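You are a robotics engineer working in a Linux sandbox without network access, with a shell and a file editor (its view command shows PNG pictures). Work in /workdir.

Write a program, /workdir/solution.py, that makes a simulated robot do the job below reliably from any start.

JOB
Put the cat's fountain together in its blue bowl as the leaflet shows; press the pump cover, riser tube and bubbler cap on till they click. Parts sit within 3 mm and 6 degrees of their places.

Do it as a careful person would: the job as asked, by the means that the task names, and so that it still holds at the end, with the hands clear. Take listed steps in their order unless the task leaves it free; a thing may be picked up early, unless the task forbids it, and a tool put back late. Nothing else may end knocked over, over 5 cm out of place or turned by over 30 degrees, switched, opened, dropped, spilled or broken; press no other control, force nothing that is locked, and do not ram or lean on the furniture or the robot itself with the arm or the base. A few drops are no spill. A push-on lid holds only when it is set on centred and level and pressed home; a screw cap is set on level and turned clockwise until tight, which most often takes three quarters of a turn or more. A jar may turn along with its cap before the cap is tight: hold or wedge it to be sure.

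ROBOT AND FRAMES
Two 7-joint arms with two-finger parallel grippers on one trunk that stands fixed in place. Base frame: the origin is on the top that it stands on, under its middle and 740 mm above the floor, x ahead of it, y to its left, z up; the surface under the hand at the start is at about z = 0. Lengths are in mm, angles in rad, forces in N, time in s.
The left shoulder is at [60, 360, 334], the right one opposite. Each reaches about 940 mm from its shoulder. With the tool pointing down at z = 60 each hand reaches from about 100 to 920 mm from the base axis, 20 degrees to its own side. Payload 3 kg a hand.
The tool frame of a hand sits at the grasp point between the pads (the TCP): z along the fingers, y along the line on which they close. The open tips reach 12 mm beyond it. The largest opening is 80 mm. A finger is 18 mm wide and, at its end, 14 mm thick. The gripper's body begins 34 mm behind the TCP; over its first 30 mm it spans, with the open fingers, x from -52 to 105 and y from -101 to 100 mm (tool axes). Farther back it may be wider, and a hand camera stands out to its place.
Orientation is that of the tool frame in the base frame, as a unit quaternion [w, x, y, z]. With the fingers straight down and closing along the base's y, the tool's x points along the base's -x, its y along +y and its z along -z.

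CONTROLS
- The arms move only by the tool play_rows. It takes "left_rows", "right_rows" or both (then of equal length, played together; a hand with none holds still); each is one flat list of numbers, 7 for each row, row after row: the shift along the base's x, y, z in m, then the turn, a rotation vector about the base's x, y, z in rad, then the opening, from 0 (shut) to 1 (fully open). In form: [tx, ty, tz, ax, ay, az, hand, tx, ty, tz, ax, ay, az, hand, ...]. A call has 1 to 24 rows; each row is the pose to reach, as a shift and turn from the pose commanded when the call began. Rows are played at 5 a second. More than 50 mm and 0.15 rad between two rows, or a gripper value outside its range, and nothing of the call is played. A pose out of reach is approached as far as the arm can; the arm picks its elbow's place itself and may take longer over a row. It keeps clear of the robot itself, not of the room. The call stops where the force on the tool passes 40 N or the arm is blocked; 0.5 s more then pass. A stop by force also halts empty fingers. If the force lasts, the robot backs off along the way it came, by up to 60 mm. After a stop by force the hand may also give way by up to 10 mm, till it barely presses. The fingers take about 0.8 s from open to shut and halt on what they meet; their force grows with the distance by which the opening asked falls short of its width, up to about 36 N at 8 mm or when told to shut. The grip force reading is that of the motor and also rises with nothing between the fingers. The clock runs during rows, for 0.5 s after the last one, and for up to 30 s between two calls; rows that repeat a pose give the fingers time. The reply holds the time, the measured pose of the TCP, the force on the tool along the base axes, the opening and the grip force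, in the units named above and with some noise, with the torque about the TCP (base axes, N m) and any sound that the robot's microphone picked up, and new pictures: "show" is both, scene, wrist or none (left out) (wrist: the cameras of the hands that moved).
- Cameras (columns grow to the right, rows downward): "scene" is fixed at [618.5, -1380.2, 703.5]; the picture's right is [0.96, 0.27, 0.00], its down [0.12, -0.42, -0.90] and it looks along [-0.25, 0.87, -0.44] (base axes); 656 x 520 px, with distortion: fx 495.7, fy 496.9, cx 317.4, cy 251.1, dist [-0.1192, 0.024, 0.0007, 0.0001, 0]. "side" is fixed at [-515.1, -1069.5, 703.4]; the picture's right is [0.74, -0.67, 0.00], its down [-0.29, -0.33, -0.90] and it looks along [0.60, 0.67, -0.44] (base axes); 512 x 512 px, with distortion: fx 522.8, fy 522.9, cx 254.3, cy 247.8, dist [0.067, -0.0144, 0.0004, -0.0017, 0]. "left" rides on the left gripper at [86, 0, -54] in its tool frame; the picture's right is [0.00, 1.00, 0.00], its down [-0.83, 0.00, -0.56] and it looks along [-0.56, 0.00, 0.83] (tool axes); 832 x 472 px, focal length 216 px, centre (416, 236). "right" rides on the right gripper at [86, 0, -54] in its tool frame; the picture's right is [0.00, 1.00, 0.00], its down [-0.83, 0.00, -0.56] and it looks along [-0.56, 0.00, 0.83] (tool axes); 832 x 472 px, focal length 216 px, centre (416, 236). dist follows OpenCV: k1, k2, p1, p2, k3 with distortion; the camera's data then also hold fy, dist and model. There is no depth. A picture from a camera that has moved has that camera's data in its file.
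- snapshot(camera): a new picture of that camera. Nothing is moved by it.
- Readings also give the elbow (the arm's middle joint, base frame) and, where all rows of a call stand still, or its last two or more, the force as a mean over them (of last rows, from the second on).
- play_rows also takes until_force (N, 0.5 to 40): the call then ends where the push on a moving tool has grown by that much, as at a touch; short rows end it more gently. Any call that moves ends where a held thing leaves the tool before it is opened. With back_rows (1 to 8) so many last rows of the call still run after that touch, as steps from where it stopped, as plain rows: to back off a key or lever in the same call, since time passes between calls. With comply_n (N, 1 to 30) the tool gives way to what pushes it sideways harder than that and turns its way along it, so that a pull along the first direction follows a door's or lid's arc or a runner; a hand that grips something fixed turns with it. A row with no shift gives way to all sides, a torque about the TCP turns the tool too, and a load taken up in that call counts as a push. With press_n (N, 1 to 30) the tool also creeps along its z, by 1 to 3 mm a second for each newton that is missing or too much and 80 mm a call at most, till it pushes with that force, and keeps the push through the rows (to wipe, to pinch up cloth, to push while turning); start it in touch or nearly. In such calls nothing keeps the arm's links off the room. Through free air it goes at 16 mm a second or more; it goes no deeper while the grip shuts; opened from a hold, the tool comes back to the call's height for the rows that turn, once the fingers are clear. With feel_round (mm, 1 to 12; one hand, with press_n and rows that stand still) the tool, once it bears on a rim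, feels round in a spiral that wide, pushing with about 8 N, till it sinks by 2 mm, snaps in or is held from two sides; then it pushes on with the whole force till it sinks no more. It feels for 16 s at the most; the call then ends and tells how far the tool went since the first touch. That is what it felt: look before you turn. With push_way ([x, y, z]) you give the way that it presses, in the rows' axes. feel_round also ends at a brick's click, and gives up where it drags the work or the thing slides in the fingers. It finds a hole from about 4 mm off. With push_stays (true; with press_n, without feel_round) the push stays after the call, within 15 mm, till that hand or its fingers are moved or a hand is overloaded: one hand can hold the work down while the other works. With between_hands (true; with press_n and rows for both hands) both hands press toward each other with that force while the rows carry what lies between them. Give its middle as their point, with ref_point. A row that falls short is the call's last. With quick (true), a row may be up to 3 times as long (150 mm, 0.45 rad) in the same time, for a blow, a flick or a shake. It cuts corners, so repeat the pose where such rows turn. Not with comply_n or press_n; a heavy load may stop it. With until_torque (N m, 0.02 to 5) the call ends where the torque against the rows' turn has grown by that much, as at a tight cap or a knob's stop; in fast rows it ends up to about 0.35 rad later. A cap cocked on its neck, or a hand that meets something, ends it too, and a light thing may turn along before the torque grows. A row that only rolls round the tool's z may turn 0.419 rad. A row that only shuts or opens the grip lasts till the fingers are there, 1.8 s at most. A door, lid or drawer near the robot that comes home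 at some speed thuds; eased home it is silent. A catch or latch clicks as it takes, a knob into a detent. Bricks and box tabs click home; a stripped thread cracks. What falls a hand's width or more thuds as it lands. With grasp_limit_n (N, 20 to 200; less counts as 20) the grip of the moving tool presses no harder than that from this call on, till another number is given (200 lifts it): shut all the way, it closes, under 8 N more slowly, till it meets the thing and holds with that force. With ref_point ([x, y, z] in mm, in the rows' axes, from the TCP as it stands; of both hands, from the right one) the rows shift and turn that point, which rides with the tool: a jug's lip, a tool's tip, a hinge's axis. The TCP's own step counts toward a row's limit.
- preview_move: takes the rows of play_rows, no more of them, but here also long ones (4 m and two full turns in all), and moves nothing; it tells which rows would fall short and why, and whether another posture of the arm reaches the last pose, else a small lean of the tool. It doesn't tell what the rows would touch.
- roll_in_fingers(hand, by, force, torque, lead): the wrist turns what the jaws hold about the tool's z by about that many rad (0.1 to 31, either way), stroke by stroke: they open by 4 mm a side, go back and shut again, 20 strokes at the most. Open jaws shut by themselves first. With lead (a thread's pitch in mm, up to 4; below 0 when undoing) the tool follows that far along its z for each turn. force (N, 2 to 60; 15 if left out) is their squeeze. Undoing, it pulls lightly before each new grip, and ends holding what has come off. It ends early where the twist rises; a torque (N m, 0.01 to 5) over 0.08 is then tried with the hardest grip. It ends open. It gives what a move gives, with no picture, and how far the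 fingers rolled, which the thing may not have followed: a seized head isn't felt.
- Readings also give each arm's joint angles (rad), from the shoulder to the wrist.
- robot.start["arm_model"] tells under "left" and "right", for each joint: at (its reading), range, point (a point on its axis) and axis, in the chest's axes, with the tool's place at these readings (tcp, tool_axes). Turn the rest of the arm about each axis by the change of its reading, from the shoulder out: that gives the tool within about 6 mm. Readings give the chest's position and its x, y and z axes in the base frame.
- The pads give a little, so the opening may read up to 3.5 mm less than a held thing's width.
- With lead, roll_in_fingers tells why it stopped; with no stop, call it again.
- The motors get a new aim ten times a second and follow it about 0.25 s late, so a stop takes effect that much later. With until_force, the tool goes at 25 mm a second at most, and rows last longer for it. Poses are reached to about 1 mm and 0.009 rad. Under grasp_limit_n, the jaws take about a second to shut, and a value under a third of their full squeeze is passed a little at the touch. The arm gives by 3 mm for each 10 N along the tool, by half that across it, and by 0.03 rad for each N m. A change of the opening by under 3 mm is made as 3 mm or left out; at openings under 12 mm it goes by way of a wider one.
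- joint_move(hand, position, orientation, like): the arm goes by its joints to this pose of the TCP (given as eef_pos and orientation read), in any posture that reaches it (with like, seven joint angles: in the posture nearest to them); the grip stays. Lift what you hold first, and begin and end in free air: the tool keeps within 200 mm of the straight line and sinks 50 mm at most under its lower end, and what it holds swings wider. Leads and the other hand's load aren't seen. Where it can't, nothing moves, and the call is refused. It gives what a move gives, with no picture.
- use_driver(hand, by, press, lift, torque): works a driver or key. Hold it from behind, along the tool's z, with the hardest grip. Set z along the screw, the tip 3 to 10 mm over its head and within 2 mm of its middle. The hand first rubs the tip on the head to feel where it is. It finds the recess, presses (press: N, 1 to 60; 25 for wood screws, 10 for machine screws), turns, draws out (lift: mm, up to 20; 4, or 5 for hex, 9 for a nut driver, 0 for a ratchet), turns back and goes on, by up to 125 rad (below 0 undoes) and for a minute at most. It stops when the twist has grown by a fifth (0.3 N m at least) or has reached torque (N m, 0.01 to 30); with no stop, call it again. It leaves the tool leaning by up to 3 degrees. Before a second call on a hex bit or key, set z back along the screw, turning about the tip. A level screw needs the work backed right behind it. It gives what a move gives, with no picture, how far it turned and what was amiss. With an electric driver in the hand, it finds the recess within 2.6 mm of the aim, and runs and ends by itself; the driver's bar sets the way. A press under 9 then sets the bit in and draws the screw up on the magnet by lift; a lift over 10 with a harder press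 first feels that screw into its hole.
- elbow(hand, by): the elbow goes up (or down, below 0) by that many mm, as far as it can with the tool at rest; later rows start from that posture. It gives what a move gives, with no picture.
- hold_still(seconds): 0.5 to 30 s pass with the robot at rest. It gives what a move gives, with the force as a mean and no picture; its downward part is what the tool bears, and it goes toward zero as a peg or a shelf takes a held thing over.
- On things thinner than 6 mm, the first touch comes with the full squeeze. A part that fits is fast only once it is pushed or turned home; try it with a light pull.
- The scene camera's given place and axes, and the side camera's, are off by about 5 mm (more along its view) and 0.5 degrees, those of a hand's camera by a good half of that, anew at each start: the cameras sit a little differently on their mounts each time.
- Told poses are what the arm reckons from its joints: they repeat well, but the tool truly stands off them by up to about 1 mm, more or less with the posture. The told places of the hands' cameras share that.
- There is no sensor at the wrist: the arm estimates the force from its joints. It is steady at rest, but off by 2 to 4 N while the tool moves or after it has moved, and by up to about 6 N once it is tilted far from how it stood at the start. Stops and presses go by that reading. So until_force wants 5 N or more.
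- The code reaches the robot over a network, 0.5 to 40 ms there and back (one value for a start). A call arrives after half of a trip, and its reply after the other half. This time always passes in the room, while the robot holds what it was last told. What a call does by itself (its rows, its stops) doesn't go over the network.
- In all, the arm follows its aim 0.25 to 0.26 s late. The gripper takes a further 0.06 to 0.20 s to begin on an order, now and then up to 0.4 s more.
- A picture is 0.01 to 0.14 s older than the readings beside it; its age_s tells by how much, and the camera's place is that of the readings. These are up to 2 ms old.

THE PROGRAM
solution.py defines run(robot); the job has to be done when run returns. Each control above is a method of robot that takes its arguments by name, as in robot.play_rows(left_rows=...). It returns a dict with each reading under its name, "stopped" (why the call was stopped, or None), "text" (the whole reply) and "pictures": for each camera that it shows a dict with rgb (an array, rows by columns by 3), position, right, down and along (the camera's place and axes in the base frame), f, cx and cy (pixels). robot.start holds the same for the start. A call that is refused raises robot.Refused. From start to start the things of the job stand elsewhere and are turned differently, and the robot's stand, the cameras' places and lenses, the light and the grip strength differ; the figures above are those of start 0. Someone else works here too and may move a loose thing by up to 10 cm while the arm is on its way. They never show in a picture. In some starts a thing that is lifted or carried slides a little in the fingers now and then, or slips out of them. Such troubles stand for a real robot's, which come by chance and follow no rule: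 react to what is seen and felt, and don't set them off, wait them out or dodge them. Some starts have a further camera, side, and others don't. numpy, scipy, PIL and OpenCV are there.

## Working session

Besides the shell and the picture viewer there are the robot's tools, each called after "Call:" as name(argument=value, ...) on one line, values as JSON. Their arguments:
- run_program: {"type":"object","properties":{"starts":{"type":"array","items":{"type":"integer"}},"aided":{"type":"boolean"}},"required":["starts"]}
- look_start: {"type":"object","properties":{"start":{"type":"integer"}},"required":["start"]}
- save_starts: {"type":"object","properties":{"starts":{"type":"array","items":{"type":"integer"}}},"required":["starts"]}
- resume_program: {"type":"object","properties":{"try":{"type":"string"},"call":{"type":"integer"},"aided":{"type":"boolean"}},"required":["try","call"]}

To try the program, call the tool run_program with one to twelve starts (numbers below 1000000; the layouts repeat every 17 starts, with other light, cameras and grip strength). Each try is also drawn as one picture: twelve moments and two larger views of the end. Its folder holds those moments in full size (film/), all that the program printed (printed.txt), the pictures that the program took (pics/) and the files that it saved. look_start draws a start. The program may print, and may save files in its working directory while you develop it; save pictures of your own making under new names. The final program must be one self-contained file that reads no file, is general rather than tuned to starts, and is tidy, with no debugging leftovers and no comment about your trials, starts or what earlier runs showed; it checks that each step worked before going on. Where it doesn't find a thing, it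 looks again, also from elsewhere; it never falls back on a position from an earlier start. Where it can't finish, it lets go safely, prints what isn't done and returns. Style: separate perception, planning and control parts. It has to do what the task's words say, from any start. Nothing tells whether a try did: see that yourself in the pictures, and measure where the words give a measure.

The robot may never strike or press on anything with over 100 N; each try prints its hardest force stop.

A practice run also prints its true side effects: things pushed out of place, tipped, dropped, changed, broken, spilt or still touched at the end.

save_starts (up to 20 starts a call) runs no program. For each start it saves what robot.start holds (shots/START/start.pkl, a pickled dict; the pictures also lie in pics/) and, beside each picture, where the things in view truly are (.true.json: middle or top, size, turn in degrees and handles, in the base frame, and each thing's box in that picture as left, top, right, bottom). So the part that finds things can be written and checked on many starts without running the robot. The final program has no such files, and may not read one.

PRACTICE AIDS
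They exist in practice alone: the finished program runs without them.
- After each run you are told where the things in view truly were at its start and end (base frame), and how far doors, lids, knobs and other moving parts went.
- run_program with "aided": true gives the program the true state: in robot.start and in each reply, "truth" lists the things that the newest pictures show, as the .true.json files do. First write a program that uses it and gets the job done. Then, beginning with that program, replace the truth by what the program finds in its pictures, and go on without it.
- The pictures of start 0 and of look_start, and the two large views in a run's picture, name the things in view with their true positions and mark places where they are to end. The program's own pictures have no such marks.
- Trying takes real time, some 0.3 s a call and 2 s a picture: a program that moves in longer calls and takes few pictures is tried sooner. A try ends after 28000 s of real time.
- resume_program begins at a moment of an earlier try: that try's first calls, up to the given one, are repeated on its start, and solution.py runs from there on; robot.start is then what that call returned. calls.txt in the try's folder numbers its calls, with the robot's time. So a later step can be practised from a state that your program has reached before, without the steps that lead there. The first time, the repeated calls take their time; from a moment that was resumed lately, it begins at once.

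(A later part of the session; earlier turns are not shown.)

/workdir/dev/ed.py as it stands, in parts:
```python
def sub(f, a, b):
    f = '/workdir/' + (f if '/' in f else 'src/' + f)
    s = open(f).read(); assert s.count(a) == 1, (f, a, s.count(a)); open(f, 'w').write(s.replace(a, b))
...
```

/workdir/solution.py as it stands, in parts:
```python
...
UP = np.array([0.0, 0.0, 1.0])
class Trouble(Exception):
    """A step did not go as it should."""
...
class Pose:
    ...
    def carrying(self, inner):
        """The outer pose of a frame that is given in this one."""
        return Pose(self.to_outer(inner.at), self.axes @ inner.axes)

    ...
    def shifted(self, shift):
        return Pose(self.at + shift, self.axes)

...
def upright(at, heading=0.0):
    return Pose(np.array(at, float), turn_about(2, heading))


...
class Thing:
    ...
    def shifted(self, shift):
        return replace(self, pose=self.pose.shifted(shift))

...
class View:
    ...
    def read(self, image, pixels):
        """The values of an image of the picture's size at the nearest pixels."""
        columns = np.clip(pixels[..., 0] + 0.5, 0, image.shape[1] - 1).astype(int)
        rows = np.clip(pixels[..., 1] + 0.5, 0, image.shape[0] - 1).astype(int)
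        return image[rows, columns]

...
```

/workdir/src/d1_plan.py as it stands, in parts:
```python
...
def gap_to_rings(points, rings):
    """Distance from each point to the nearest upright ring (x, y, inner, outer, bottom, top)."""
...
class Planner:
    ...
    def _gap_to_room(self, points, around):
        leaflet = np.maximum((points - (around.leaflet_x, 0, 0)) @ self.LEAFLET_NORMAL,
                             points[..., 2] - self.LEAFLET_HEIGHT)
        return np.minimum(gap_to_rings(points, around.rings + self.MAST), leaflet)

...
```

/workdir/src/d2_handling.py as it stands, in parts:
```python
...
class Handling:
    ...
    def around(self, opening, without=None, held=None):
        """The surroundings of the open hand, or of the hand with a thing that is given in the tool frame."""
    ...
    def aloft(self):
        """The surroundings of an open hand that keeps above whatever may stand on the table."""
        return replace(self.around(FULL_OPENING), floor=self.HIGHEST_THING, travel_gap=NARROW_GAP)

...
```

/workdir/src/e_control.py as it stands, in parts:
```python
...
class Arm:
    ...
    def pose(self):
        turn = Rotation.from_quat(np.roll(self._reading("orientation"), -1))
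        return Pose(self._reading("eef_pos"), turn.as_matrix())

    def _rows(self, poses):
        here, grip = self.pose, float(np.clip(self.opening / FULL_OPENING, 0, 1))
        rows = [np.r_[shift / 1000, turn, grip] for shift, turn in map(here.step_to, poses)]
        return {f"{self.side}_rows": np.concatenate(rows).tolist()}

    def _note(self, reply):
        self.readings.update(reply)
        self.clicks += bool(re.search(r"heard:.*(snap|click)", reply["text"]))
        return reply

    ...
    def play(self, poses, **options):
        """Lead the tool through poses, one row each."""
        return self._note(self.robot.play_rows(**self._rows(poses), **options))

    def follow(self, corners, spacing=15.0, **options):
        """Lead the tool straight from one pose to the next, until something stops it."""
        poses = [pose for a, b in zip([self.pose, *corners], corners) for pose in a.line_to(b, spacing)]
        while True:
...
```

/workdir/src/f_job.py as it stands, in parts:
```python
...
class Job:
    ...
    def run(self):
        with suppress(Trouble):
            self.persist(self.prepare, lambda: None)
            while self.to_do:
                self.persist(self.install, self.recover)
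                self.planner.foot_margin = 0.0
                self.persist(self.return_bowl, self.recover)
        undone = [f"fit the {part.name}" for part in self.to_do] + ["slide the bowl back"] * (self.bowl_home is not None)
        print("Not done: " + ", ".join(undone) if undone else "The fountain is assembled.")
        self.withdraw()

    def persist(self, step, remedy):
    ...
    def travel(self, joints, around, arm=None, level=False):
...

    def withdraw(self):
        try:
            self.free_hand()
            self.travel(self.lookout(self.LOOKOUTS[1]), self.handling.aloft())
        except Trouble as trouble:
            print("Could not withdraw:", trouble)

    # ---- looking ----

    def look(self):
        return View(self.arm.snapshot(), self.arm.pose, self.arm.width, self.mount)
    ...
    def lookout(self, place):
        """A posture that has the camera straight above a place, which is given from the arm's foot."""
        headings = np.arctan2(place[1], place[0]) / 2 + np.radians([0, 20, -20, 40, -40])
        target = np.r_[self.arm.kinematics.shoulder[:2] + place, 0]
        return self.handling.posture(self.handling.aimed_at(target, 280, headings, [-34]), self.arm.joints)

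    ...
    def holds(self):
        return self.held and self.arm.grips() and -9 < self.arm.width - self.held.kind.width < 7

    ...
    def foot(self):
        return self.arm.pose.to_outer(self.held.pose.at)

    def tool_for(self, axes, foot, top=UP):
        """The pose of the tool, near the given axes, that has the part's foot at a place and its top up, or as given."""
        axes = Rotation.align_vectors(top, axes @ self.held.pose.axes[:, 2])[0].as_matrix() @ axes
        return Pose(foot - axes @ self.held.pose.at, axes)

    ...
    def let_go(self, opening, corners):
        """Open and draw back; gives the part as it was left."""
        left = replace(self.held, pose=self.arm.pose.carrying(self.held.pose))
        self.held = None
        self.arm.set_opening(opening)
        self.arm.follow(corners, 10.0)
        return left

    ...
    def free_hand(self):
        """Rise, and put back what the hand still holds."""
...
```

```bash
cd /workdir && cat src/d1_plan.py
```

```text
# ======================================================================================
# Planning
# ======================================================================================

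class Kinematics:
    """Closed-form kinematics of one arm; its posture is left free by sampling the last joint."""
    UPPER_ARM = np.array([82.5, 0.0, 316.0])
    FOREARM = np.array([-82.5, 0.0, 384.0])
    WRIST_TO_TCP = np.array([-88.0, 0.0, 207.0])

    def __init__(self, model, chest):
        self.shoulder = np.add(model["point"][0], chest)
        self.low, self.high = np.array(model["range"]).T
        self.signs = np.ones(7)
        self.signs[::2] = np.sign(model["axis"][0][2])

    def links(self, joints):
        """Axes and origin of the seven links, for an array of postures."""
        angles = np.asarray(joints, float) * self.signs
        axes = [turn_about(2, angles[..., 0])]
        for k in range(1, 7):
            axes.append(axes[-1] @ turn_about(1 if k % 2 else 2, angles[..., k]))
        elbow = self.shoulder + axes[2] @ self.UPPER_ARM
        wrist = elbow + axes[3] @ self.FOREARM
        shoulder = np.broadcast_to(self.shoulder, elbow.shape)
        tcp = wrist + axes[5] @ self.WRIST_TO_TCP
        return list(zip(axes, [shoulder, shoulder, elbow, elbow, wrist, wrist, tcp]))

    def tool(self, joints):
        axes, at = self.links(joints)[-1]
        return Pose(at, axes)

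    def room_in_joints(self, joints):
        return np.minimum(joints - self.low, self.high - joints).min(axis=-1)

    def postures(self, pose, samples=160):
        """Postures within the joint ranges that bring the tool to a pose."""
        q7 = np.linspace(self.low[6], self.high[6], samples) * self.signs[6]
        wrist_axes = pose.axes @ turn_about(2, -q7)
        to_shoulder = self.shoulder - pose.at + wrist_axes @ self.WRIST_TO_TCP
        seen = np.einsum("nji,nj->ni", wrist_axes, to_shoulder)
        upper, fore = np.linalg.norm(self.UPPER_ARM), np.linalg.norm(self.FOREARM)
        kink = np.arctan2(*self.UPPER_ARM[::2]) - np.arctan2(*self.FOREARM[::2])
        found = []
        with np.errstate(invalid="ignore"):
            q4 = kink + np.arccos(((seen ** 2).sum(1) - upper ** 2 - fore ** 2) / (2 * upper * fore))
            wanted = -(turn_about(1, -q4) @ self.UPPER_ARM + self.FOREARM)
            spread = np.arccos(wanted[:, 2] / np.hypot(seen[:, 0], seen[:, 2]))
            for wrist_side in (1, -1):
                q6 = np.arctan2(-seen[:, 0], seen[:, 2]) + wrist_side * spread
                q6 = (q6 + np.pi / 2) % (2 * np.pi) - np.pi / 2
                bent = np.einsum("nij,nj->ni", turn_about(1, q6), seen)
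                q5 = np.angle(np.exp(1j * (np.arctan2(wanted[:, 1], wanted[:, 0])
                                           - np.arctan2(bent[:, 1], bent[:, 0]))))
                arm = wrist_axes @ turn_about(1, -q6) @ turn_about(2, -q5) @ turn_about(1, -q4)
                for side in (1, -1):
                    q1 = np.arctan2(side * arm[:, 1, 2], side * arm[:, 0, 2])
                    q2 = side * np.arccos(arm[:, 2, 2])
                    q3 = np.arctan2(side * arm[:, 2, 1], -side * arm[:, 2, 0])
                    found.append(np.c_[q1, q2, q3, q4, q5, q6, q7] * self.signs)
        found = np.vstack(found)
        return found[self.room_in_joints(found) > 0]


PALM_EDGES = np.vstack([np.linspace((x, -102, -36), (x, 102, -36), 48) for x in (-19, 19)])
HAND_POINTS = np.vstack([
    box_edges((-19, -102, -115), (19, 102, -36), 14),
    PALM_EDGES,
    *(np.linspace((x, 0, -36), (x, 0, -115), 18) for x in (-19, 19)),
    box_edges((-53, -16, -85), (-28, 16, -46), 7),
    box_edges((-13, -13, -13), (13, 13, 13), 7) @ turn_about(1, 0.593) + (93, 0, -66),
    np.linspace((30, 0, -90), (78, 0, -66), 12),
])
FINGER_POINTS = np.vstack([box_edges(low, high, 8) for low, high in FINGER_BOXES])

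# Balls that cover the arm: link, centre in the link's frame, radius.
ARM_BALLS = np.array([
    (0, 0, 0, -160, 62), (0, 0, -10, -110, 62), (0, 0, -45, -60, 60), (0, 0, -72, 0, 64),
    (1, 0, 72, 0, 64), (1, 0, 45, 60, 60), (1, 0, 10, 110, 60), (1, 0, 0, 170, 60),
    (2, -82, 0, -100, 56), (2, -55, 30, -50, 56), (2, 0, 55, 0, 58),
    (3, 0, -55, 0, 58), (3, -55, -30, 55, 56), (3, -82, 0, 100, 56),
    (4, 0, 0, -230, 57), (4, 0, 30, -190, 46), (4, 0, 75, -130, 36), (4, 0, 85, -70, 38),
    (4, 0, 80, 0, 54), (4, 0, 35, 0, 54),
    (5, 0, -5, 0, 54), (5, -45, 0, 0, 54), (5, -88, 0, -30, 52), (5, -88, 0, 20, 50),
    (6, 0, 0, -140, 50), (6, 0, -70, -132, 28)], float)


def hand_points(opening):
    """Points on the gripper, in the tool frame."""
    finger = FINGER_POINTS + (0, opening / 2, 0)
    return np.vstack([HAND_POINTS, finger, finger * (1, -1, 1)])


def arm_balls(kinematics, joints):
    """The centres of the balls, for an array of postures."""
    return np.concatenate([ARM_BALLS[ARM_BALLS[:, 0] == link, 1:4] @ axes.swapaxes(-1, -2) + at[..., None, :]
                           for link, (axes, at) in enumerate(kinematics.links(joints))], axis=-2)


def gap_between(centres, radii, other_centres, other_radii):
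    """For each posture, the smallest gap between two sets of balls."""
    spans = np.linalg.norm(centres[:, :, None] - other_centres[..., None, :, :], axis=-1)
    return (spans - other_radii - np.reshape(radii, (-1, 1))).min(axis=(1, 2))


def solid(x, y, radius, top, bottom=-100.0):
    """An upright cylinder, as a row of the obstacle table."""
    return x, y, -1000.0, radius, bottom, top


def gap_to_rings(points, rings):
    """Distance from each point to the nearest upright ring (x, y, inner, outer, bottom, top)."""
    xs, ys, zs = np.ascontiguousarray(np.moveaxis(points, -1, 0), np.float32)
    nearest = np.full(xs.shape, np.inf, np.float32)
    for x, y, inner, outer, bottom, top in np.asarray(rings, np.float32):
        out = np.sqrt((xs - x) ** 2 + (ys - y) ** 2)
        across, upward = np.maximum(inner - out, out - outer), np.maximum(bottom - zs, zs - top)
        outside = np.sqrt(np.maximum(across, 0) ** 2 + np.maximum(upward, 0) ** 2)
        nearest = np.minimum(nearest, outside + np.minimum(np.maximum(across, upward), 0))
    return nearest


WIDE_GAP, NARROW_GAP = 25.0, 12.0


@dataclass
class Surroundings:
    """What an arm must keep clear of, and the shape that it has meanwhile."""
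    rings: list
    leaflet_x: float
    other_arm: np.ndarray
    hand: np.ndarray
    travel_gap: float = WIDE_GAP
    floor: float = 0.0


class Planner:
    """Postures and collision-free ways for one arm."""
    FINGER_MARGIN, LINK_MARGIN = 1.9, 4.0
    LEAFLET_HEIGHT = 270.0
    LEAFLET_NORMAL = np.array([-0.87, 0.0, 0.49])
    MAST = [solid(0, 0, 60, 130), solid(-40, 0, 50, 400), solid(-100, 0, 50, 950)]

    def __init__(self, kinematics):
        self.kinematics = kinematics
        x, y, _ = kinematics.shoulder
        self.foot_centre = np.array([x + 5.5, y + 6.2, 0])
        self.foot = [solid(*self.foot_centre[:2], 96.5, 161, 32), solid(x, y, 80, 40), solid(x - 60, y, 100, 100)]
        self.random = np.random.default_rng(0)
        self.refused, self.foot_margin = [], 0.0

    def note_refusal(self, joints):
        """Shun a posture that the robot balked at; if the hand was close to the arm's foot, keep farther from that."""
        self.refused.append(joints)
        gap = gap_to_rings(self.kinematics.tool(joints).to_outer(HAND_POINTS), self.foot).min()
        if gap < 5:
            self.foot_margin = max(self.foot_margin, gap + 1.5)

    def _gap_to_room(self, points, around):
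        leaflet = np.maximum((points - (around.leaflet_x, 0, 0)) @ self.LEAFLET_NORMAL,
                             points[..., 2] - self.LEAFLET_HEIGHT)
        return np.minimum(gap_to_rings(points, around.rings + self.MAST), leaflet)

    def hand_gaps(self, poses, around):
        """For each tool pose, the hand's gap to the room and to the arm's foot.

        The palm is too long to sink into any ring, so for it they count as filled.
        """
        points, palms = (np.stack([pose.to_outer(part) for pose in poses]) for part in (around.hand, PALM_EDGES))
        filled = [solid(x, y, outer, top) for x, y, _, outer, _, top in around.rings] + self.MAST
        room = np.hstack([self._gap_to_room(points, around), points[..., 2] - around.floor, gap_to_rings(palms, filled)])
        foot = gap_to_rings(points, self.foot) - np.where(around.hand[:, 2] > -30, self.FINGER_MARGIN, self.foot_margin)
        return room.min(1), foot.min(1)

    @staticmethod
    def _shoulder_gaps(balls):
        """For each posture, the gap that the wrist leaves to the shoulder, beyond what the robot insists on."""
        link, radii = ARM_BALLS[:, 0], ARM_BALLS[:, 4] + np.where(ARM_BALLS[:, 0] == 4, 20, 10)
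        return gap_between(balls[:, link >= 4], radii[link >= 4], balls[:, link <= 1], ARM_BALLS[link <= 1, 4])

    def arm_gaps(self, joints, around):
        """For each posture, the gaps of the links to all else, and of the hand to the upper arm."""
        balls, radii = arm_balls(self.kinematics, joints), ARM_BALLS[:, 4]
        outer, root = ARM_BALLS[:, 0] >= 2, ARM_BALLS[:, 0] <= 1
        axes, at = self.kinematics.links(joints)[-1]
        hand = around.hand[::4] @ axes.transpose(0, 2, 1) + at[:, None]
        return np.column_stack([
            (self._gap_to_room(balls[:, outer], around) - radii[outer]).min(1) - self.LINK_MARGIN,
            (balls[:, outer, 2] - around.floor - radii[outer]).min(1),
            (gap_to_rings(balls[:, outer], self.foot) - radii[outer]).min(1),
            self._shoulder_gaps(balls),
            gap_between(hand, 10, balls[:, root], radii[root]),
            gap_between(balls[:, outer], radii[outer], around.other_arm, 110.0),
            *(200 * (np.abs(joints - refused)[:, 1:6].max(1) - 0.15) for refused in self.refused)])

    def gaps(self, joints, around):
        """For each posture, the gaps of the hand and of the links, each kind in its own column."""
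        axes, at = self.kinematics.links(joints)[-1]
        points = around.hand @ axes.transpose(0, 2, 1) + at[:, None]
        return np.column_stack([self._gap_to_room(points, around).min(1), points[..., 2].min(1) - around.floor,
                                gap_to_rings(points, self.foot).min(1), self.arm_gaps(joints, around)])

    def posture_for(self, poses, around, near):
        """The best posture at the first pose from which the arm can follow the others.

        Returns its merit and its joints, or None.
        """
        chain = [self.kinematics.postures(poses[0])]
        steady = np.ones(len(chain[0]), bool)
        for pose in poses[1:]:
            options = self.kinematics.postures(pose)
            if not len(options) or not len(chain[0]):
                return None
            change = np.linalg.norm(chain[-1][:, None] - options, axis=-1)
            steady &= change.min(1) < 0.8
            chain.append(options[change.argmin(1)])
        chain = np.stack(chain, 1)[steady]
        room = self.kinematics.room_in_joints(chain).min(1)
        merit = (100 * np.minimum(room, 0.25) - 10 * np.abs(chain[:, 0, 1])
                 - np.linalg.norm((chain[:, 0] - near) * (4, 4, 4, 4, 5, 4, 1), axis=1))
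        free = self._shoulder_gaps(arm_balls(self.kinematics, chain.reshape(-1, 7))).reshape(chain.shape[:2]) > 0
        best = [k for k in np.argsort(-merit) if room[k] > 0.02 and free[k].all()][:60:2]
        if not best:
            return None
        gaps = self.arm_gaps(chain[best].reshape(-1, 7), around).reshape(len(best), -1).min(1)
        merit = np.where(gaps > 0, merit[best] + 0.7 * np.minimum(gaps, 30), -np.inf)
        k = merit.argmax()
        return (merit[k], chain[best[k], 0]) if gaps[k] > 0 else None

    def best_path(self, paths, around, near, least_gap=1.5):
        """Among several paths of the tool, the best that is clear: (its index, the first posture)."""
        if not paths:
            return None
        found = []
        last_room, last_foot = self.hand_gaps([path[-1] for path in paths], around)
        for index, path in enumerate(paths):
            if last_room[index] < least_gap or last_foot[index] < 0.5:
                continue
            room, foot = (gaps.min() for gaps in self.hand_gaps(path, around))
            choice = room >= least_gap and foot >= 0.5 and self.posture_for(path[:-1:4] + path[-1:], around, near)
            if choice:
                found.append((choice[0] + 1.5 * min(room, 15) + min(foot, 10), index, choice[1]))
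        return next(((index, joints) for _, index, joints in sorted(found, reverse=True)[:3]
                     if self._within_reach(joints, around, near)), None)

    def _within_reach(self, joints, around, near):
        """A posture close to something may lie in a pocket into which no way leads."""
        return (self.arm_gaps(joints[None], around)[0, 0] > NARROW_GAP
                or self.route(near, joints, replace(around, travel_gap=NARROW_GAP)))

    def route(self, start, goal, around, level=False):
        """Postures to pass on a clear way between two postures, or None.

        Near an end that is tight, the way may be as tight.  With level, the tool keeps its lean
        and stays low, so that what it holds remains upright.
        """
        nodes = np.array([start, goal])
        ends = [self.kinematics.tool(joints) for joints in nodes]
        end_gaps = self.gaps(nodes, around)
        tight_ends = np.minimum(end_gaps, np.maximum(end_gaps.min(1, keepdims=True), 5))
        ceiling = max(pose.at[2] for pose in ends) + 80

        def clear(way):
            axes, at = self.kinematics.links(way)[-1]
            if level and (at[:, 2].max() > ceiling or (axes[:, 2] @ ends[0].axes[2]).min() < 0.9):
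                return False
            leeway = 40 * np.abs(way[:, None] - nodes[:2]).max(-1, keepdims=True) + tight_ends - 2
            return (self.gaps(way, around) >= np.minimum(leeway.min(1), around.travel_gap)).all()

        verdicts = {}
        for _ in range(5):
            way = self._shortest_way(nodes, clear, verdicts)
            if way:
                return way
            more = [self._level_posture(start, goal, *ends) if level else self._any_posture(start, goal)
                    for _ in range(40)]
            nodes = np.vstack([nodes, *(joints for joints in more if joints is not None and clear(joints[None]))])
        return None

    def _any_posture(self, start, goal):
        joints = start + self.random.random() * (goal - start)
        joints += self.random.normal(size=7) * self.random.uniform(0.1, 0.7)
        return np.clip(joints, self.kinematics.low + 0.08, self.kinematics.high - 0.08)

    def _level_posture(self, start, goal, first, last):
        share = np.clip(self.random.uniform(-0.2, 1.2), 0, 1)
        between = start + share * (goal - start)
        at = first.at + share * (last.at - first.at)
        at[:2] += self.random.normal(size=2) * self.random.uniform(0, 70)
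        at[2] = self.random.uniform(at[2], max(first.at[2], last.at[2]) + 45)
        turn = heading_of(self.kinematics.tool(between).axes) - heading_of(first.axes) + 0.3 * self.random.normal()
        options = self.kinematics.postures(Pose(at, turn_about(2, turn) @ first.axes), 60)
        options = options[self.kinematics.room_in_joints(options) > 0.04]
        return options[np.linalg.norm(options - between, axis=1).argmin()] if len(options) else None

    def _shortest_way(self, nodes, clear, verdicts):
        """The shortest clear way from the first node to the second; steps are checked only as needed."""
        tools = self.kinematics.links(nodes)[-1][1]
        lengths = (0.3 + np.linalg.norm((nodes[:, None] - nodes) * (1, 1, 1, 1, 1, 1, 0.3), axis=-1) ** 1.3
                   + np.linalg.norm(tools[:, None] - tools, axis=-1) / 200)
        for _ in range(200):
            for step in (step for step, good in verdicts.items() if not good):
                lengths[step] = lengths[step[::-1]] = np.inf
            before, way = dijkstra(lengths, indices=1, return_predecessors=True)[1], [0]
            if before[0] < 0:
                return None
            while way[-1] != 1:
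                way.append(before[way[-1]])
            for step in zip(way, way[1:]):
                if step not in verdicts:
                    a, b = nodes[list(step)]
                    verdicts[step] = all(clear(np.linspace(a, b, count))
                                         for count in (5, int(np.abs(a - b).max() / 0.03) + 2))
                if not verdicts[step]:
                    break
            else:
                return list(nodes[way[1:]])
        return None
```

```bash
cd /workdir && cat src/d2_handling.py; cat build.py; awk 'length>120{print FILENAME":"FNR": "length}' src/*.py
```

```text
def rings_of(thing):
    """Upright rings and cylinders that cover a thing."""
    kind, (x, y, z) = thing.kind, thing.pose.at
    if kind is BOWL:
        return [(x, y, 86.8, 92, -100, 60), (x, y, 77.8, 92, -100, 36), solid(x, y, 80, 6), solid(x, y, 19.5, 12)]
    if thing.tilt < 0.2:
        return [solid(x, y, radius, z + top) for radius, top in kind.bulk]
    radius, length = kind.shape.radius, kind.shape.height
    stations = thing.pose.to_outer(np.linspace(0, length, int(length / radius) + 2)[:, None] * UP)
    return [solid(x, y, radius, z + radius * np.sin(thing.tilt)) for x, y, z in stations]


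@dataclass
class Table:
    """What stands where: the bowl with what is fitted in it, and the loose things."""
    leaflet_x: float = 500.0
    fitted: list = field(default_factory=list)
    loose: list = field(default_factory=list)
    unexplained: np.ndarray = field(default_factory=lambda: np.zeros((0, 3)))

    def things(self, without=None):
        return [thing for thing in self.fitted + self.loose if thing is not without]

    def find(self, kind):
        return next((thing for thing in self.things() if thing.kind is kind), None)

    def is_bare(self, place, radius):
        return np.count_nonzero(apart(self.unexplained, place) < radius) < 4 + radius / 6

    def in_bowl(self, place):
        return apart(place, self.find(BOWL).middle) < BOWL.shape.radius

    def update(self, thing, seen):
        for things in (self.fitted, self.loose):
            things[:] = [seen if other is thing else other for other in things]

    def move_bowl(self, place):
        """Note a new place of the bowl; what is fitted in it goes along."""
        shift = (place - self.find(BOWL).pose.at) * (1, 1, 0)
        self.fitted = [thing.shifted(shift) for thing in self.fitted]

    def seat_of(self, part, guide=None):
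        """Where a part belongs, by its guide or another; the holder's wells go left and right, as in the leaflet."""
        guide, bowl = self.find(guide or part.guide).pose, self.find(BOWL).pose
        places = [bowl.at + side * guide.axes @ WELL_AT.at for side in (1, -1)] if part is CARTRIDGE else [guide.at]
        place = next(place for place in places
                     if not any(other.kind is part and apart(place, other.middle) < 20 for other in self.fitted))
        return upright((*place[:2], part.seat), np.pi / 2)


@dataclass
class Station:
    """Where a part is taken or set down.

    way lists shifts from the frame, along which the hand comes in; joints is its posture at the first of them.
    """
    frame: Pose
    way: list
    joints: np.ndarray


@dataclass
class Transfer:
    """One grip on a part, from one station to another."""
    grip: Pose
    take: Station
    put: Station


class Handling:
    """Chooses viewpoints, grips and stations."""
    TURNS = np.radians(np.arange(0, 360, 15))
    SIDE_HOLDS = [(0.65, 2), (0.65, 6), (0.35, 6), (0.65, 9), (0.1, 9), (0.65, 11), (0.65, 12.5)]
    HIGHEST_THING = RISER.shape.height

    def __init__(self, planner, table, other_arm):
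        self.planner, self.table, self.other_arm = planner, table, other_arm

    def around(self, opening, without=None, held=None):
        """The surroundings of the open hand, or of the hand with a thing that is given in the tool frame."""
        hand = hand_points(opening)
        if held:
            skin = np.vstack([circle(radius, z, 16) for radius, top in held.kind.bulk for z in (0, top)])
            hand = np.vstack([hand, held.pose.to_outer(skin)])
        rings = [ring for thing in self.table.things(without) for ring in rings_of(thing)]
        return Surroundings(rings, self.table.leaflet_x, self.other_arm, hand)

    def aloft(self):
        """The surroundings of an open hand that keeps above whatever may stand on the table."""
        return replace(self.around(FULL_OPENING), floor=self.HIGHEST_THING, travel_gap=NARROW_GAP)

    def posture(self, poses, near):
        """The best posture for any of these poses above the table, or None."""
        best = self.planner.best_path([[pose] for pose in poses], self.aloft(), near)

    def shows(self, tool, target, thing):
        """Whether nothing but a thing itself stands between the camera and a point of it."""
        rings = self.around(FULL_OPENING, thing).rings + self.planner.foot[1:]
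        ray = np.linspace(tool.to_outer(CAMERA_AT), target, 40)
        return gap_to_rings(ray[np.linalg.norm(ray - target, axis=1) > 24], rings).min() > 6

    @staticmethod
    def aimed_at(target, distance, headings, leans):
        """Poses of the tool in which the camera looks at a point from a distance."""
        turns = [tool_axes(heading, np.radians(lean)) for heading in headings for lean in leans]
        return [Pose(target - axes @ (CAMERA_AT + distance * CAMERA_ALONG), axes) for axes in turns]

    def viewpoint(self, thing, near, earlier=()):
        """A posture for a close and new view of a thing, or None; if possible a free view, and a slanting one."""
        poses = self.aimed_at(thing.middle, 155 + thing.kind.size, self.TURNS, (-54, -44, -34, -24, -14, 0))
        poses = [pose for pose in poses
                 if all(np.linalg.norm(pose.to_outer(CAMERA_AT) - view.camera.at) > 90 for view in earlier)]
        free = [pose for pose in poses if self.shows(pose, thing.middle, thing)]
        slanting = [pose for pose in free if pose.axes[2] @ CAMERA_ALONG > -0.95]
        postures = (self.posture(choice, near) for choice in (slanting, free, poses))
        return next((joints for joints in postures if joints is not None), None)

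    def _station(self, choices, grip, around, near, least_gap=1.5):
        """The best among several (frame, way) choices, or None."""
        paths = []
        for frame, way in choices:
            corners = [frame.shifted(step).carrying(grip) for step in (*way, 0 * UP)]
            paths.append(corners[:1] + [pose for a, b in zip(corners, corners[1:]) for pose in a.line_to(b, 7)])
        best = self.planner.best_path(paths, around, near, least_gap)
        return best and Station(*choices[best[0]], best[1])

    def above(self, part, place):
        """The rise that takes the fingers off a part at a place, and the part off what it is sunk in or threaded on."""
        tops = [other.pose.at[2] + other.kind.shape.height for other in self.table.fitted
                if apart(other.middle, place) < (BOWL.shape.radius if other.kind is BOWL else 20)]
        return max(max(tops, default=0) + 9 - place[2], part.rise) * UP

    def _take(self, thing, pose, turns, grip, near):
        """The hand arrives where the camera sees the part."""
        part, above = thing.kind, self.above(thing.kind, pose.at)
        frames = [pose.carrying(upright((0, 0, 0), turn)) for turn in turns]
        choices = [(frame, [above, 12 * UP]) for frame in frames if self.table.in_bowl(pose.at)
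                   or self.shows(frame.shifted(above).carrying(grip), pose.to_outer(part.tips * UP), thing)]
        return self._station(choices, grip, self.around(part.opening, thing), near)

    def _put(self, thing, seat, turns, grip, near):
        """A wide part arrives to one side of its seat, so that the camera can see past it."""
        part, above = thing.kind, self.above(thing.kind, seat.at)
        frames = [seat.carrying(upright((0, 0, 0), turn)) for turn in turns]
        if part.wide:
            choices = [(frame, [above + side * frame.axes[:, 1], above]) for frame in frames for side in (110, -110)]
        else:
            choices = [(frame, [above]) for frame in frames]
        return self._station(choices, grip, self.around(part.width + 8, thing), near)

    def is_clear(self, thing, frame, grip):
        """Whether the open hand has room to grip a thing in this frame."""
        poses = [frame.shifted(z * UP).carrying(grip) for z in (0, thing.kind.rise)]
        room, foot = self.planner.hand_gaps(poses, self.around(thing.kind.opening, thing))
        return room.min() > 1 and foot.min() > 0.5

    def palm_is_clear(self, tool):
        """Whether the gripper's body touches nothing at a pose."""
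        return self.planner.hand_gaps([tool], replace(self.around(FULL_OPENING), hand=HAND_POINTS))[0].min() > 1

    def fitting(self, thing, near):
        """A transfer of an upright part to its seat, or None."""
        part, seat = thing.kind, self.table.seat_of(thing.kind)
        inward = self.table.find(BOWL).pose.at - seat.at
        for grip in map(part.grip, part.leans):
            turns = list(np.arctan2(inward[1], inward[0]) - yaw_of(seat) + np.radians([0, 10, -10, 20, -20])
                         if part is CARTRIDGE else self.TURNS)
            while put := self._put(thing, seat, turns, grip, near):
                turn = yaw_of(put.frame) - yaw_of(seat)
                if take := self._take(thing, thing.pose, [turn, turn + np.pi] if part is HOLDER else self.TURNS,
                                      grip, put.joints):
                    return Transfer(grip, take, put)
                turns = [other for other in turns if part is HOLDER and np.cos(other - turn) < 0.999]
        return None

    def _handy_spots(self, thing, near):
        """Free spots on the table, the nearest first, from which a part can be taken with its own grip."""
        part = thing.kind
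        rings = self.around(FULL_OPENING, thing).rings + self.planner.foot[1:]
        for reach in (25, 45, 70, 100, 130, 160, 200, 240, 280):
            for spot in thing.middle * (1, 1, 0) + circle(reach, 0, 16):
                if (gap_to_rings(spot[None] + 3 * UP, rings) > part.size + 15
                        and self.table.is_bare(spot, part.size + 15)
                        and all(self._take(thing, upright(spot + shift), self.TURNS, part.grip(part.leans[0]), near)
                                for shift in (0, *circle(8, 0, 4)))):
                    yield spot

    def _stand(self, thing, grip, near):
        """A station at which a part that is held with this grip can be stood on the table, or None."""
        around = self.around(thing.kind.opening, thing)
        stations = (self._station([(upright(spot, turn), [50 * UP]) for turn in self.TURNS], grip, around, near)
                    for spot in islice(self._handy_spots(thing, near), 20))
        return next(filter(None, stations), None)

    def _slight_take(self, thing, near):
        """A grip and a station for lifting a part out of a tight place, or None.

        The way out draws back as it rises, which unfolds the arm.
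        """
        part, around = thing.kind, self.around(thing.kind.opening, thing)
        inward = thing.pose.to_inner(self.planner.foot_centre)
        frames = [thing.pose.carrying(upright((0, 0, 0), np.arctan2(inward[1], inward[0]) + turn)) for turn in self.TURNS]
        slight = [part.slight_grip(lean, reach) for reach in (14, 10, 6.5) for lean in (-45, -55, -35, -62, 20)]
        raised = [part.grip(lean).shifted(3 * UP) for lean in (0, 15, -20, -45)]
        for grip in (part.grip(0), *slight, *raised):
            backs = [-unit(frame.carrying(grip).axes[:, 2] * (1, 1, 0)) for frame in frames]
            choices = [(frame, [65 * UP + 20 * back, 25 * UP + 4 * back]) for frame, back in zip(frames, backs)]
            if station := self._station(choices, grip, around, near, least_gap=3.0):
                return grip, station
        return None

    def staging(self, thing, near):
        """A transfer to a handy spot for a part that cannot be taken as it must be held, or None."""
        if thing.fallen:
            return self._righting(thing, near)
        if not (found := self._slight_take(thing, near)):
            return None
        grip, take = found
        put = self._stand(thing, grip, take.joints)
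        return put and Transfer(grip, take, put)

    def _tippings(self, thing, pose, near, tip=True):
        """Ways to take a fallen part at a pose: a grip, a station, and the tilt at which to set it down.

        With tip, the wrist stands a lying part up, or lays an upturned one on its side, and gravity may do the rest.
        """
        part, lying, around = thing.kind, Thing(thing.kind, pose), self.around(thing.kind.opening, thing)
        headings = self.TURNS if np.sin(lying.tilt) < 0.2 else [np.arctan2(*pose.axes[1::-1, 2])]
        tilts = np.pi / 2 + np.arange(0, 0.35, 0.1) if lying.tilt > 2 else np.arange(0, 0.38 * part.tipping_angle, 0.1)
        leans = sorted(np.radians(np.arange(-60, 46, 5)), key=abs)
        spins = [0.0] if len(headings) > 1 else [0.0, 0.17, -0.17, 0.33, -0.33]
        way = [(75 if self.table.in_bowl(pose.at) else 50) * UP]
        for spin, tilt, hold, lean, side in product(spins, tilts if tip else [lying.tilt], self.SIDE_HOLDS, leans, (1, -1)):
            grip = part.side_grip(lean + side * lying.tilt, *hold)
            landing = part.resting(0 * UP, 0.0, side * tilt).carrying(grip)
            if landing.axes[2, 2] > -0.5 or landing.to_outer(around.hand)[:, 2].min() < 2.5:
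                continue
            frames = [part.centred(lying.middle, heading + np.pi * (side < 0), side * lying.tilt)
                      .carrying(upright(0 * UP, spin)) for heading in headings]
            if station := self._station([(frame, way) for frame in frames], grip, around, near):
                yield grip, station, side * tilt

    def _righting(self, thing, near):
        """A transfer that stands a fallen part up, or else leaves it lying better for that; or None."""
        part, around = thing.kind, self.around(thing.kind.opening, thing)
        for tip in (True, False):
            ways = list(islice(self._tippings(thing, thing.pose, near, tip), 3))
            spots = islice(self._handy_spots(thing, near), 0, 24 if ways else 0, 2)
            for spot, (grip, take, tilt) in ((spot, way) for spot in spots for way in ways):
                choices = [(part.resting(spot, turn, tilt), [50 * UP]) for turn in self.TURNS]
                while put := self._station(choices, grip, around, take.joints):
                    if abs(tilt) < 0.5 or any(self._tippings(thing, put.frame, put.joints)):
                        return Transfer(grip, take, put)
                    choices = [choice for choice in choices if choice[0] is not put.frame]
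        return None

    def sliding(self, shift, near):
        """A station at which the shut fingers have drawn the bowl along by a shift, from inside; or None.

        They meet its wall squarely if they can, so that it does not turn.
        """
        bowl = self.table.find(BOWL)
        rings = [ring for thing in self.table.loose for ring in rings_of(thing)] + self.planner.foot[1:]
        track = np.linspace(bowl.pose.at, bowl.pose.at + shift, 8) + 2 * UP
        gaps = np.minimum(gap_to_rings(track, rings), self.table.leaflet_x - track[:, 0]) - BOWL.shape.radius
        if gaps.min() < min(gaps[0] - 1, 6) or not self.table.is_bare(track[-1], BOWL.shape.radius):
            return None
        end = upright(track[-1] * (1, 1, 0) + TO_WALL * unit(shift), np.arctan2(shift[1], shift[0]))
        start = -shift - 12 * unit(shift)
        stations = (self._station([(end.carrying(upright(0 * UP, turn)), [start + 30 * UP, start]) for turn in turns],
                                  IN_BOWL, self.around(0, bowl), near, least_gap=3.0)
                    for turns in (self.TURNS[::6], self.TURNS))
        return next(filter(None, stations), None)

    def making_room(self, thing, near):
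        """A small shift of the bowl after which a part beside it can be lifted out, with some to spare; or None."""
        bowl = self.table.find(BOWL).pose.at
        if self.table.in_bowl(thing.middle):
            return None
        for spare, distance in product((6, 0), (20, 40, 60, 80, 100)):
            shifts = sorted(circle(distance, 0, 24), key=lambda shift: -apart(bowl + shift, thing.middle))[:10]
            free = (shift for shift in shifts if self.sliding(shift, near))
            for shift in islice(free, 2):
                table = replace(self.table)
                table.move_bowl(bowl + shift - spare * unit(shift))
                after = Handling(self.planner, table, self.other_arm)
                if (any(after._tippings(thing, thing.pose, near, tip=False)) if thing.fallen
                        else after._slight_take(thing, near)):
                    return shift
        return None
import sys,glob
fs=sorted(glob.glob('src/*.py'))+sys.argv[1:]
open('solution.py','w').write(''.join(open(f).read() for f in fs))
src/d1_plan.py:173: 121
src/d2_handling.py:205: 122
src/d2_handling.py:236: 124
src/f_job.py:36: 121
src/f_job.py:232: 121
```

```bash
cd /workdir && cat > /tmp/e.py <<'EOF'
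exec(open('dev/ed.py').read())
sub('src/d1_plan.py','''        room = np.hstack([self._gap_to_room(points, around), points[..., 2] - around.floor, gap_to_rings(palms, filled)])
''','''        room = np.hstack([self._gap_to_room(points, around), points[..., 2] - around.floor,
                          gap_to_rings(palms, filled)])
''')
sub('src/d2_handling.py','''        frames = [thing.pose.carrying(upright((0, 0, 0), np.arctan2(inward[1], inward[0]) + turn)) for turn in self.TURNS]
''','''        frames = [thing.pose.carrying(upright(0 * UP, np.arctan2(inward[1], inward[0]) + turn)) for turn in self.TURNS]
''')
sub('src/d2_handling.py','''        for spin, tilt, hold, lean, side in product(spins, tilts if tip else [lying.tilt], self.SIDE_HOLDS, leans, (1, -1)):
''','''        ends = tilts if tip else [lying.tilt]
        for spin, tilt, hold, lean, side in product(spins, ends, self.SIDE_HOLDS, leans, (1, -1)):
''')
sub('src/f_job.py','''        undone = [f"fit the {part.name}" for part in self.to_do] + ["slide the bowl back"] * (self.bowl_home is not None)
''','''        undone = [f"fit the {part.name}" for part in self.to_do]
        if self.bowl_home is not None:
            undone.append("slide the bowl back")
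''')
sub('src/f_job.py','''        """The pose of the tool, near the given axes, that has the part's foot at a place and its top up, or as given."""
''','''        """The pose of the tool, near the given axes, that has the part's foot at a place and its top as given."""
''')
sub('src/f_job.py','''    def withdraw(self):
        try:
            self.free_hand()
            self.travel(self.lookout(self.LOOKOUTS[1]), self.handling.aloft())
''','''    def withdraw(self):
        """Take the hand clear; what it holds and cannot put back is lowered where it is."""
        with suppress(Trouble):
            self.free_hand()
        try:
            if self.holds():
                self.arm.follow([self.arm.pose.shifted(-self.foot()[2] * UP)], 5.0, until_force=6)
                self.let_go(self.held.kind.opening, [self.arm.pose.shifted(110 * UP)])
            self.travel(self.lookout(self.LOOKOUTS[1]), self.handling.aloft())
''')
sub('src/e_control.py','''        return self._note(self.robot.play_rows(**self._rows(poses), **options))
''','''        try:
            return self._note(self.robot.play_rows(**self._rows(poses), **options))
        except self.robot.Refused as refusal:
            raise Trouble(f"the {self.side} arm refused a move: {refusal}") from refusal
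''')
EOF
python3 /tmp/e.py; awk 'length>120{print FILENAME":"FNR": "length}' src/*.py; python3 build.py; cat > dev/unused.py <<'EOF'
import ast,re,collections
s=open('solution.py').read(); t=ast.parse(s)
words=collections.Counter(re.findall(r'[A-Za-z_]\w*',re.sub(r'""".*?"""','',s,flags=re.S)))
names=set()
for n in ast.walk(t):
    if isinstance(n,(ast.FunctionDef,ast.ClassDef)): names.add(n.name)
    elif isinstance(n,ast.alias): names.add(n.asname or n.name)
    elif isinstance(n,ast.Name) and isinstance(n.ctx,ast.Store): names.add(n.id)
    elif isinstance(n,ast.Attribute) and isinstance(n.ctx,ast.Store): names.add(n.attr)
print('once only:',[n for n in names if words[n]<2])
for f in ast.walk(t):
    if isinstance(f,ast.FunctionDef):
        loads={n.id for n in ast.walk(f) if isinstance(n,ast.Name) and isinstance(n.ctx,ast.Load)}
        st={n.id for n in ast.walk(f) if isinstance(n,ast.Name) and isinstance(n.ctx,ast.Store)}|{a.arg for a in f.args.args}
        u=[n for n in st-loads if n not in('_','self')]
        if u: print(f.name,u)
EOF
python3 dev/unused.py; grep -n '#' solution.py | grep -v '====' | cut -c1-140
```

```text
once only: []
edges ['eye']
edges ['eye']
122:# The parts
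243:# Colours, against the white of the gripper: the middle and the spread of
244:# log(red / green), log(blue / green) and log(brightness).
298:    width: float          # between the pads
299:    tips: float           # height of the fingers' lowest point over its foot
300:    entry: float          # height of its foot over the table where the fit begins
301:    seat: float           # height of its foot over the table when it is home
302:    guide: Kind           # the fitted thing that shows where it goes
303:    leans: tuple = (0,)   # of the tool, in degrees, in the order of choice
304:    rests: tuple = (0, 90, 180)  # the tilts at which it can come to rest, in degrees
305:    face: tuple = None    # the colour of its ends, where that is another
445:# Perception
965:# Planning
1039:# Balls that cover the arm: link, centre in the link's frame, radius.
1580:# Control
1719:# The job
1767:    # ---- getting about ----
1815:    # ---- looking ----
1941:    # ---- handling ----
2143:    # ---- after a mishap ----
```

```bash
cd /workdir && python3 build.py dev/rec.py dev/main.py && rm -rf old/src_056 && cp -r src old/src_056 && python3 -c "import ast;ast.parse(open('solution.py').read())"
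```

```text
(no output)
```

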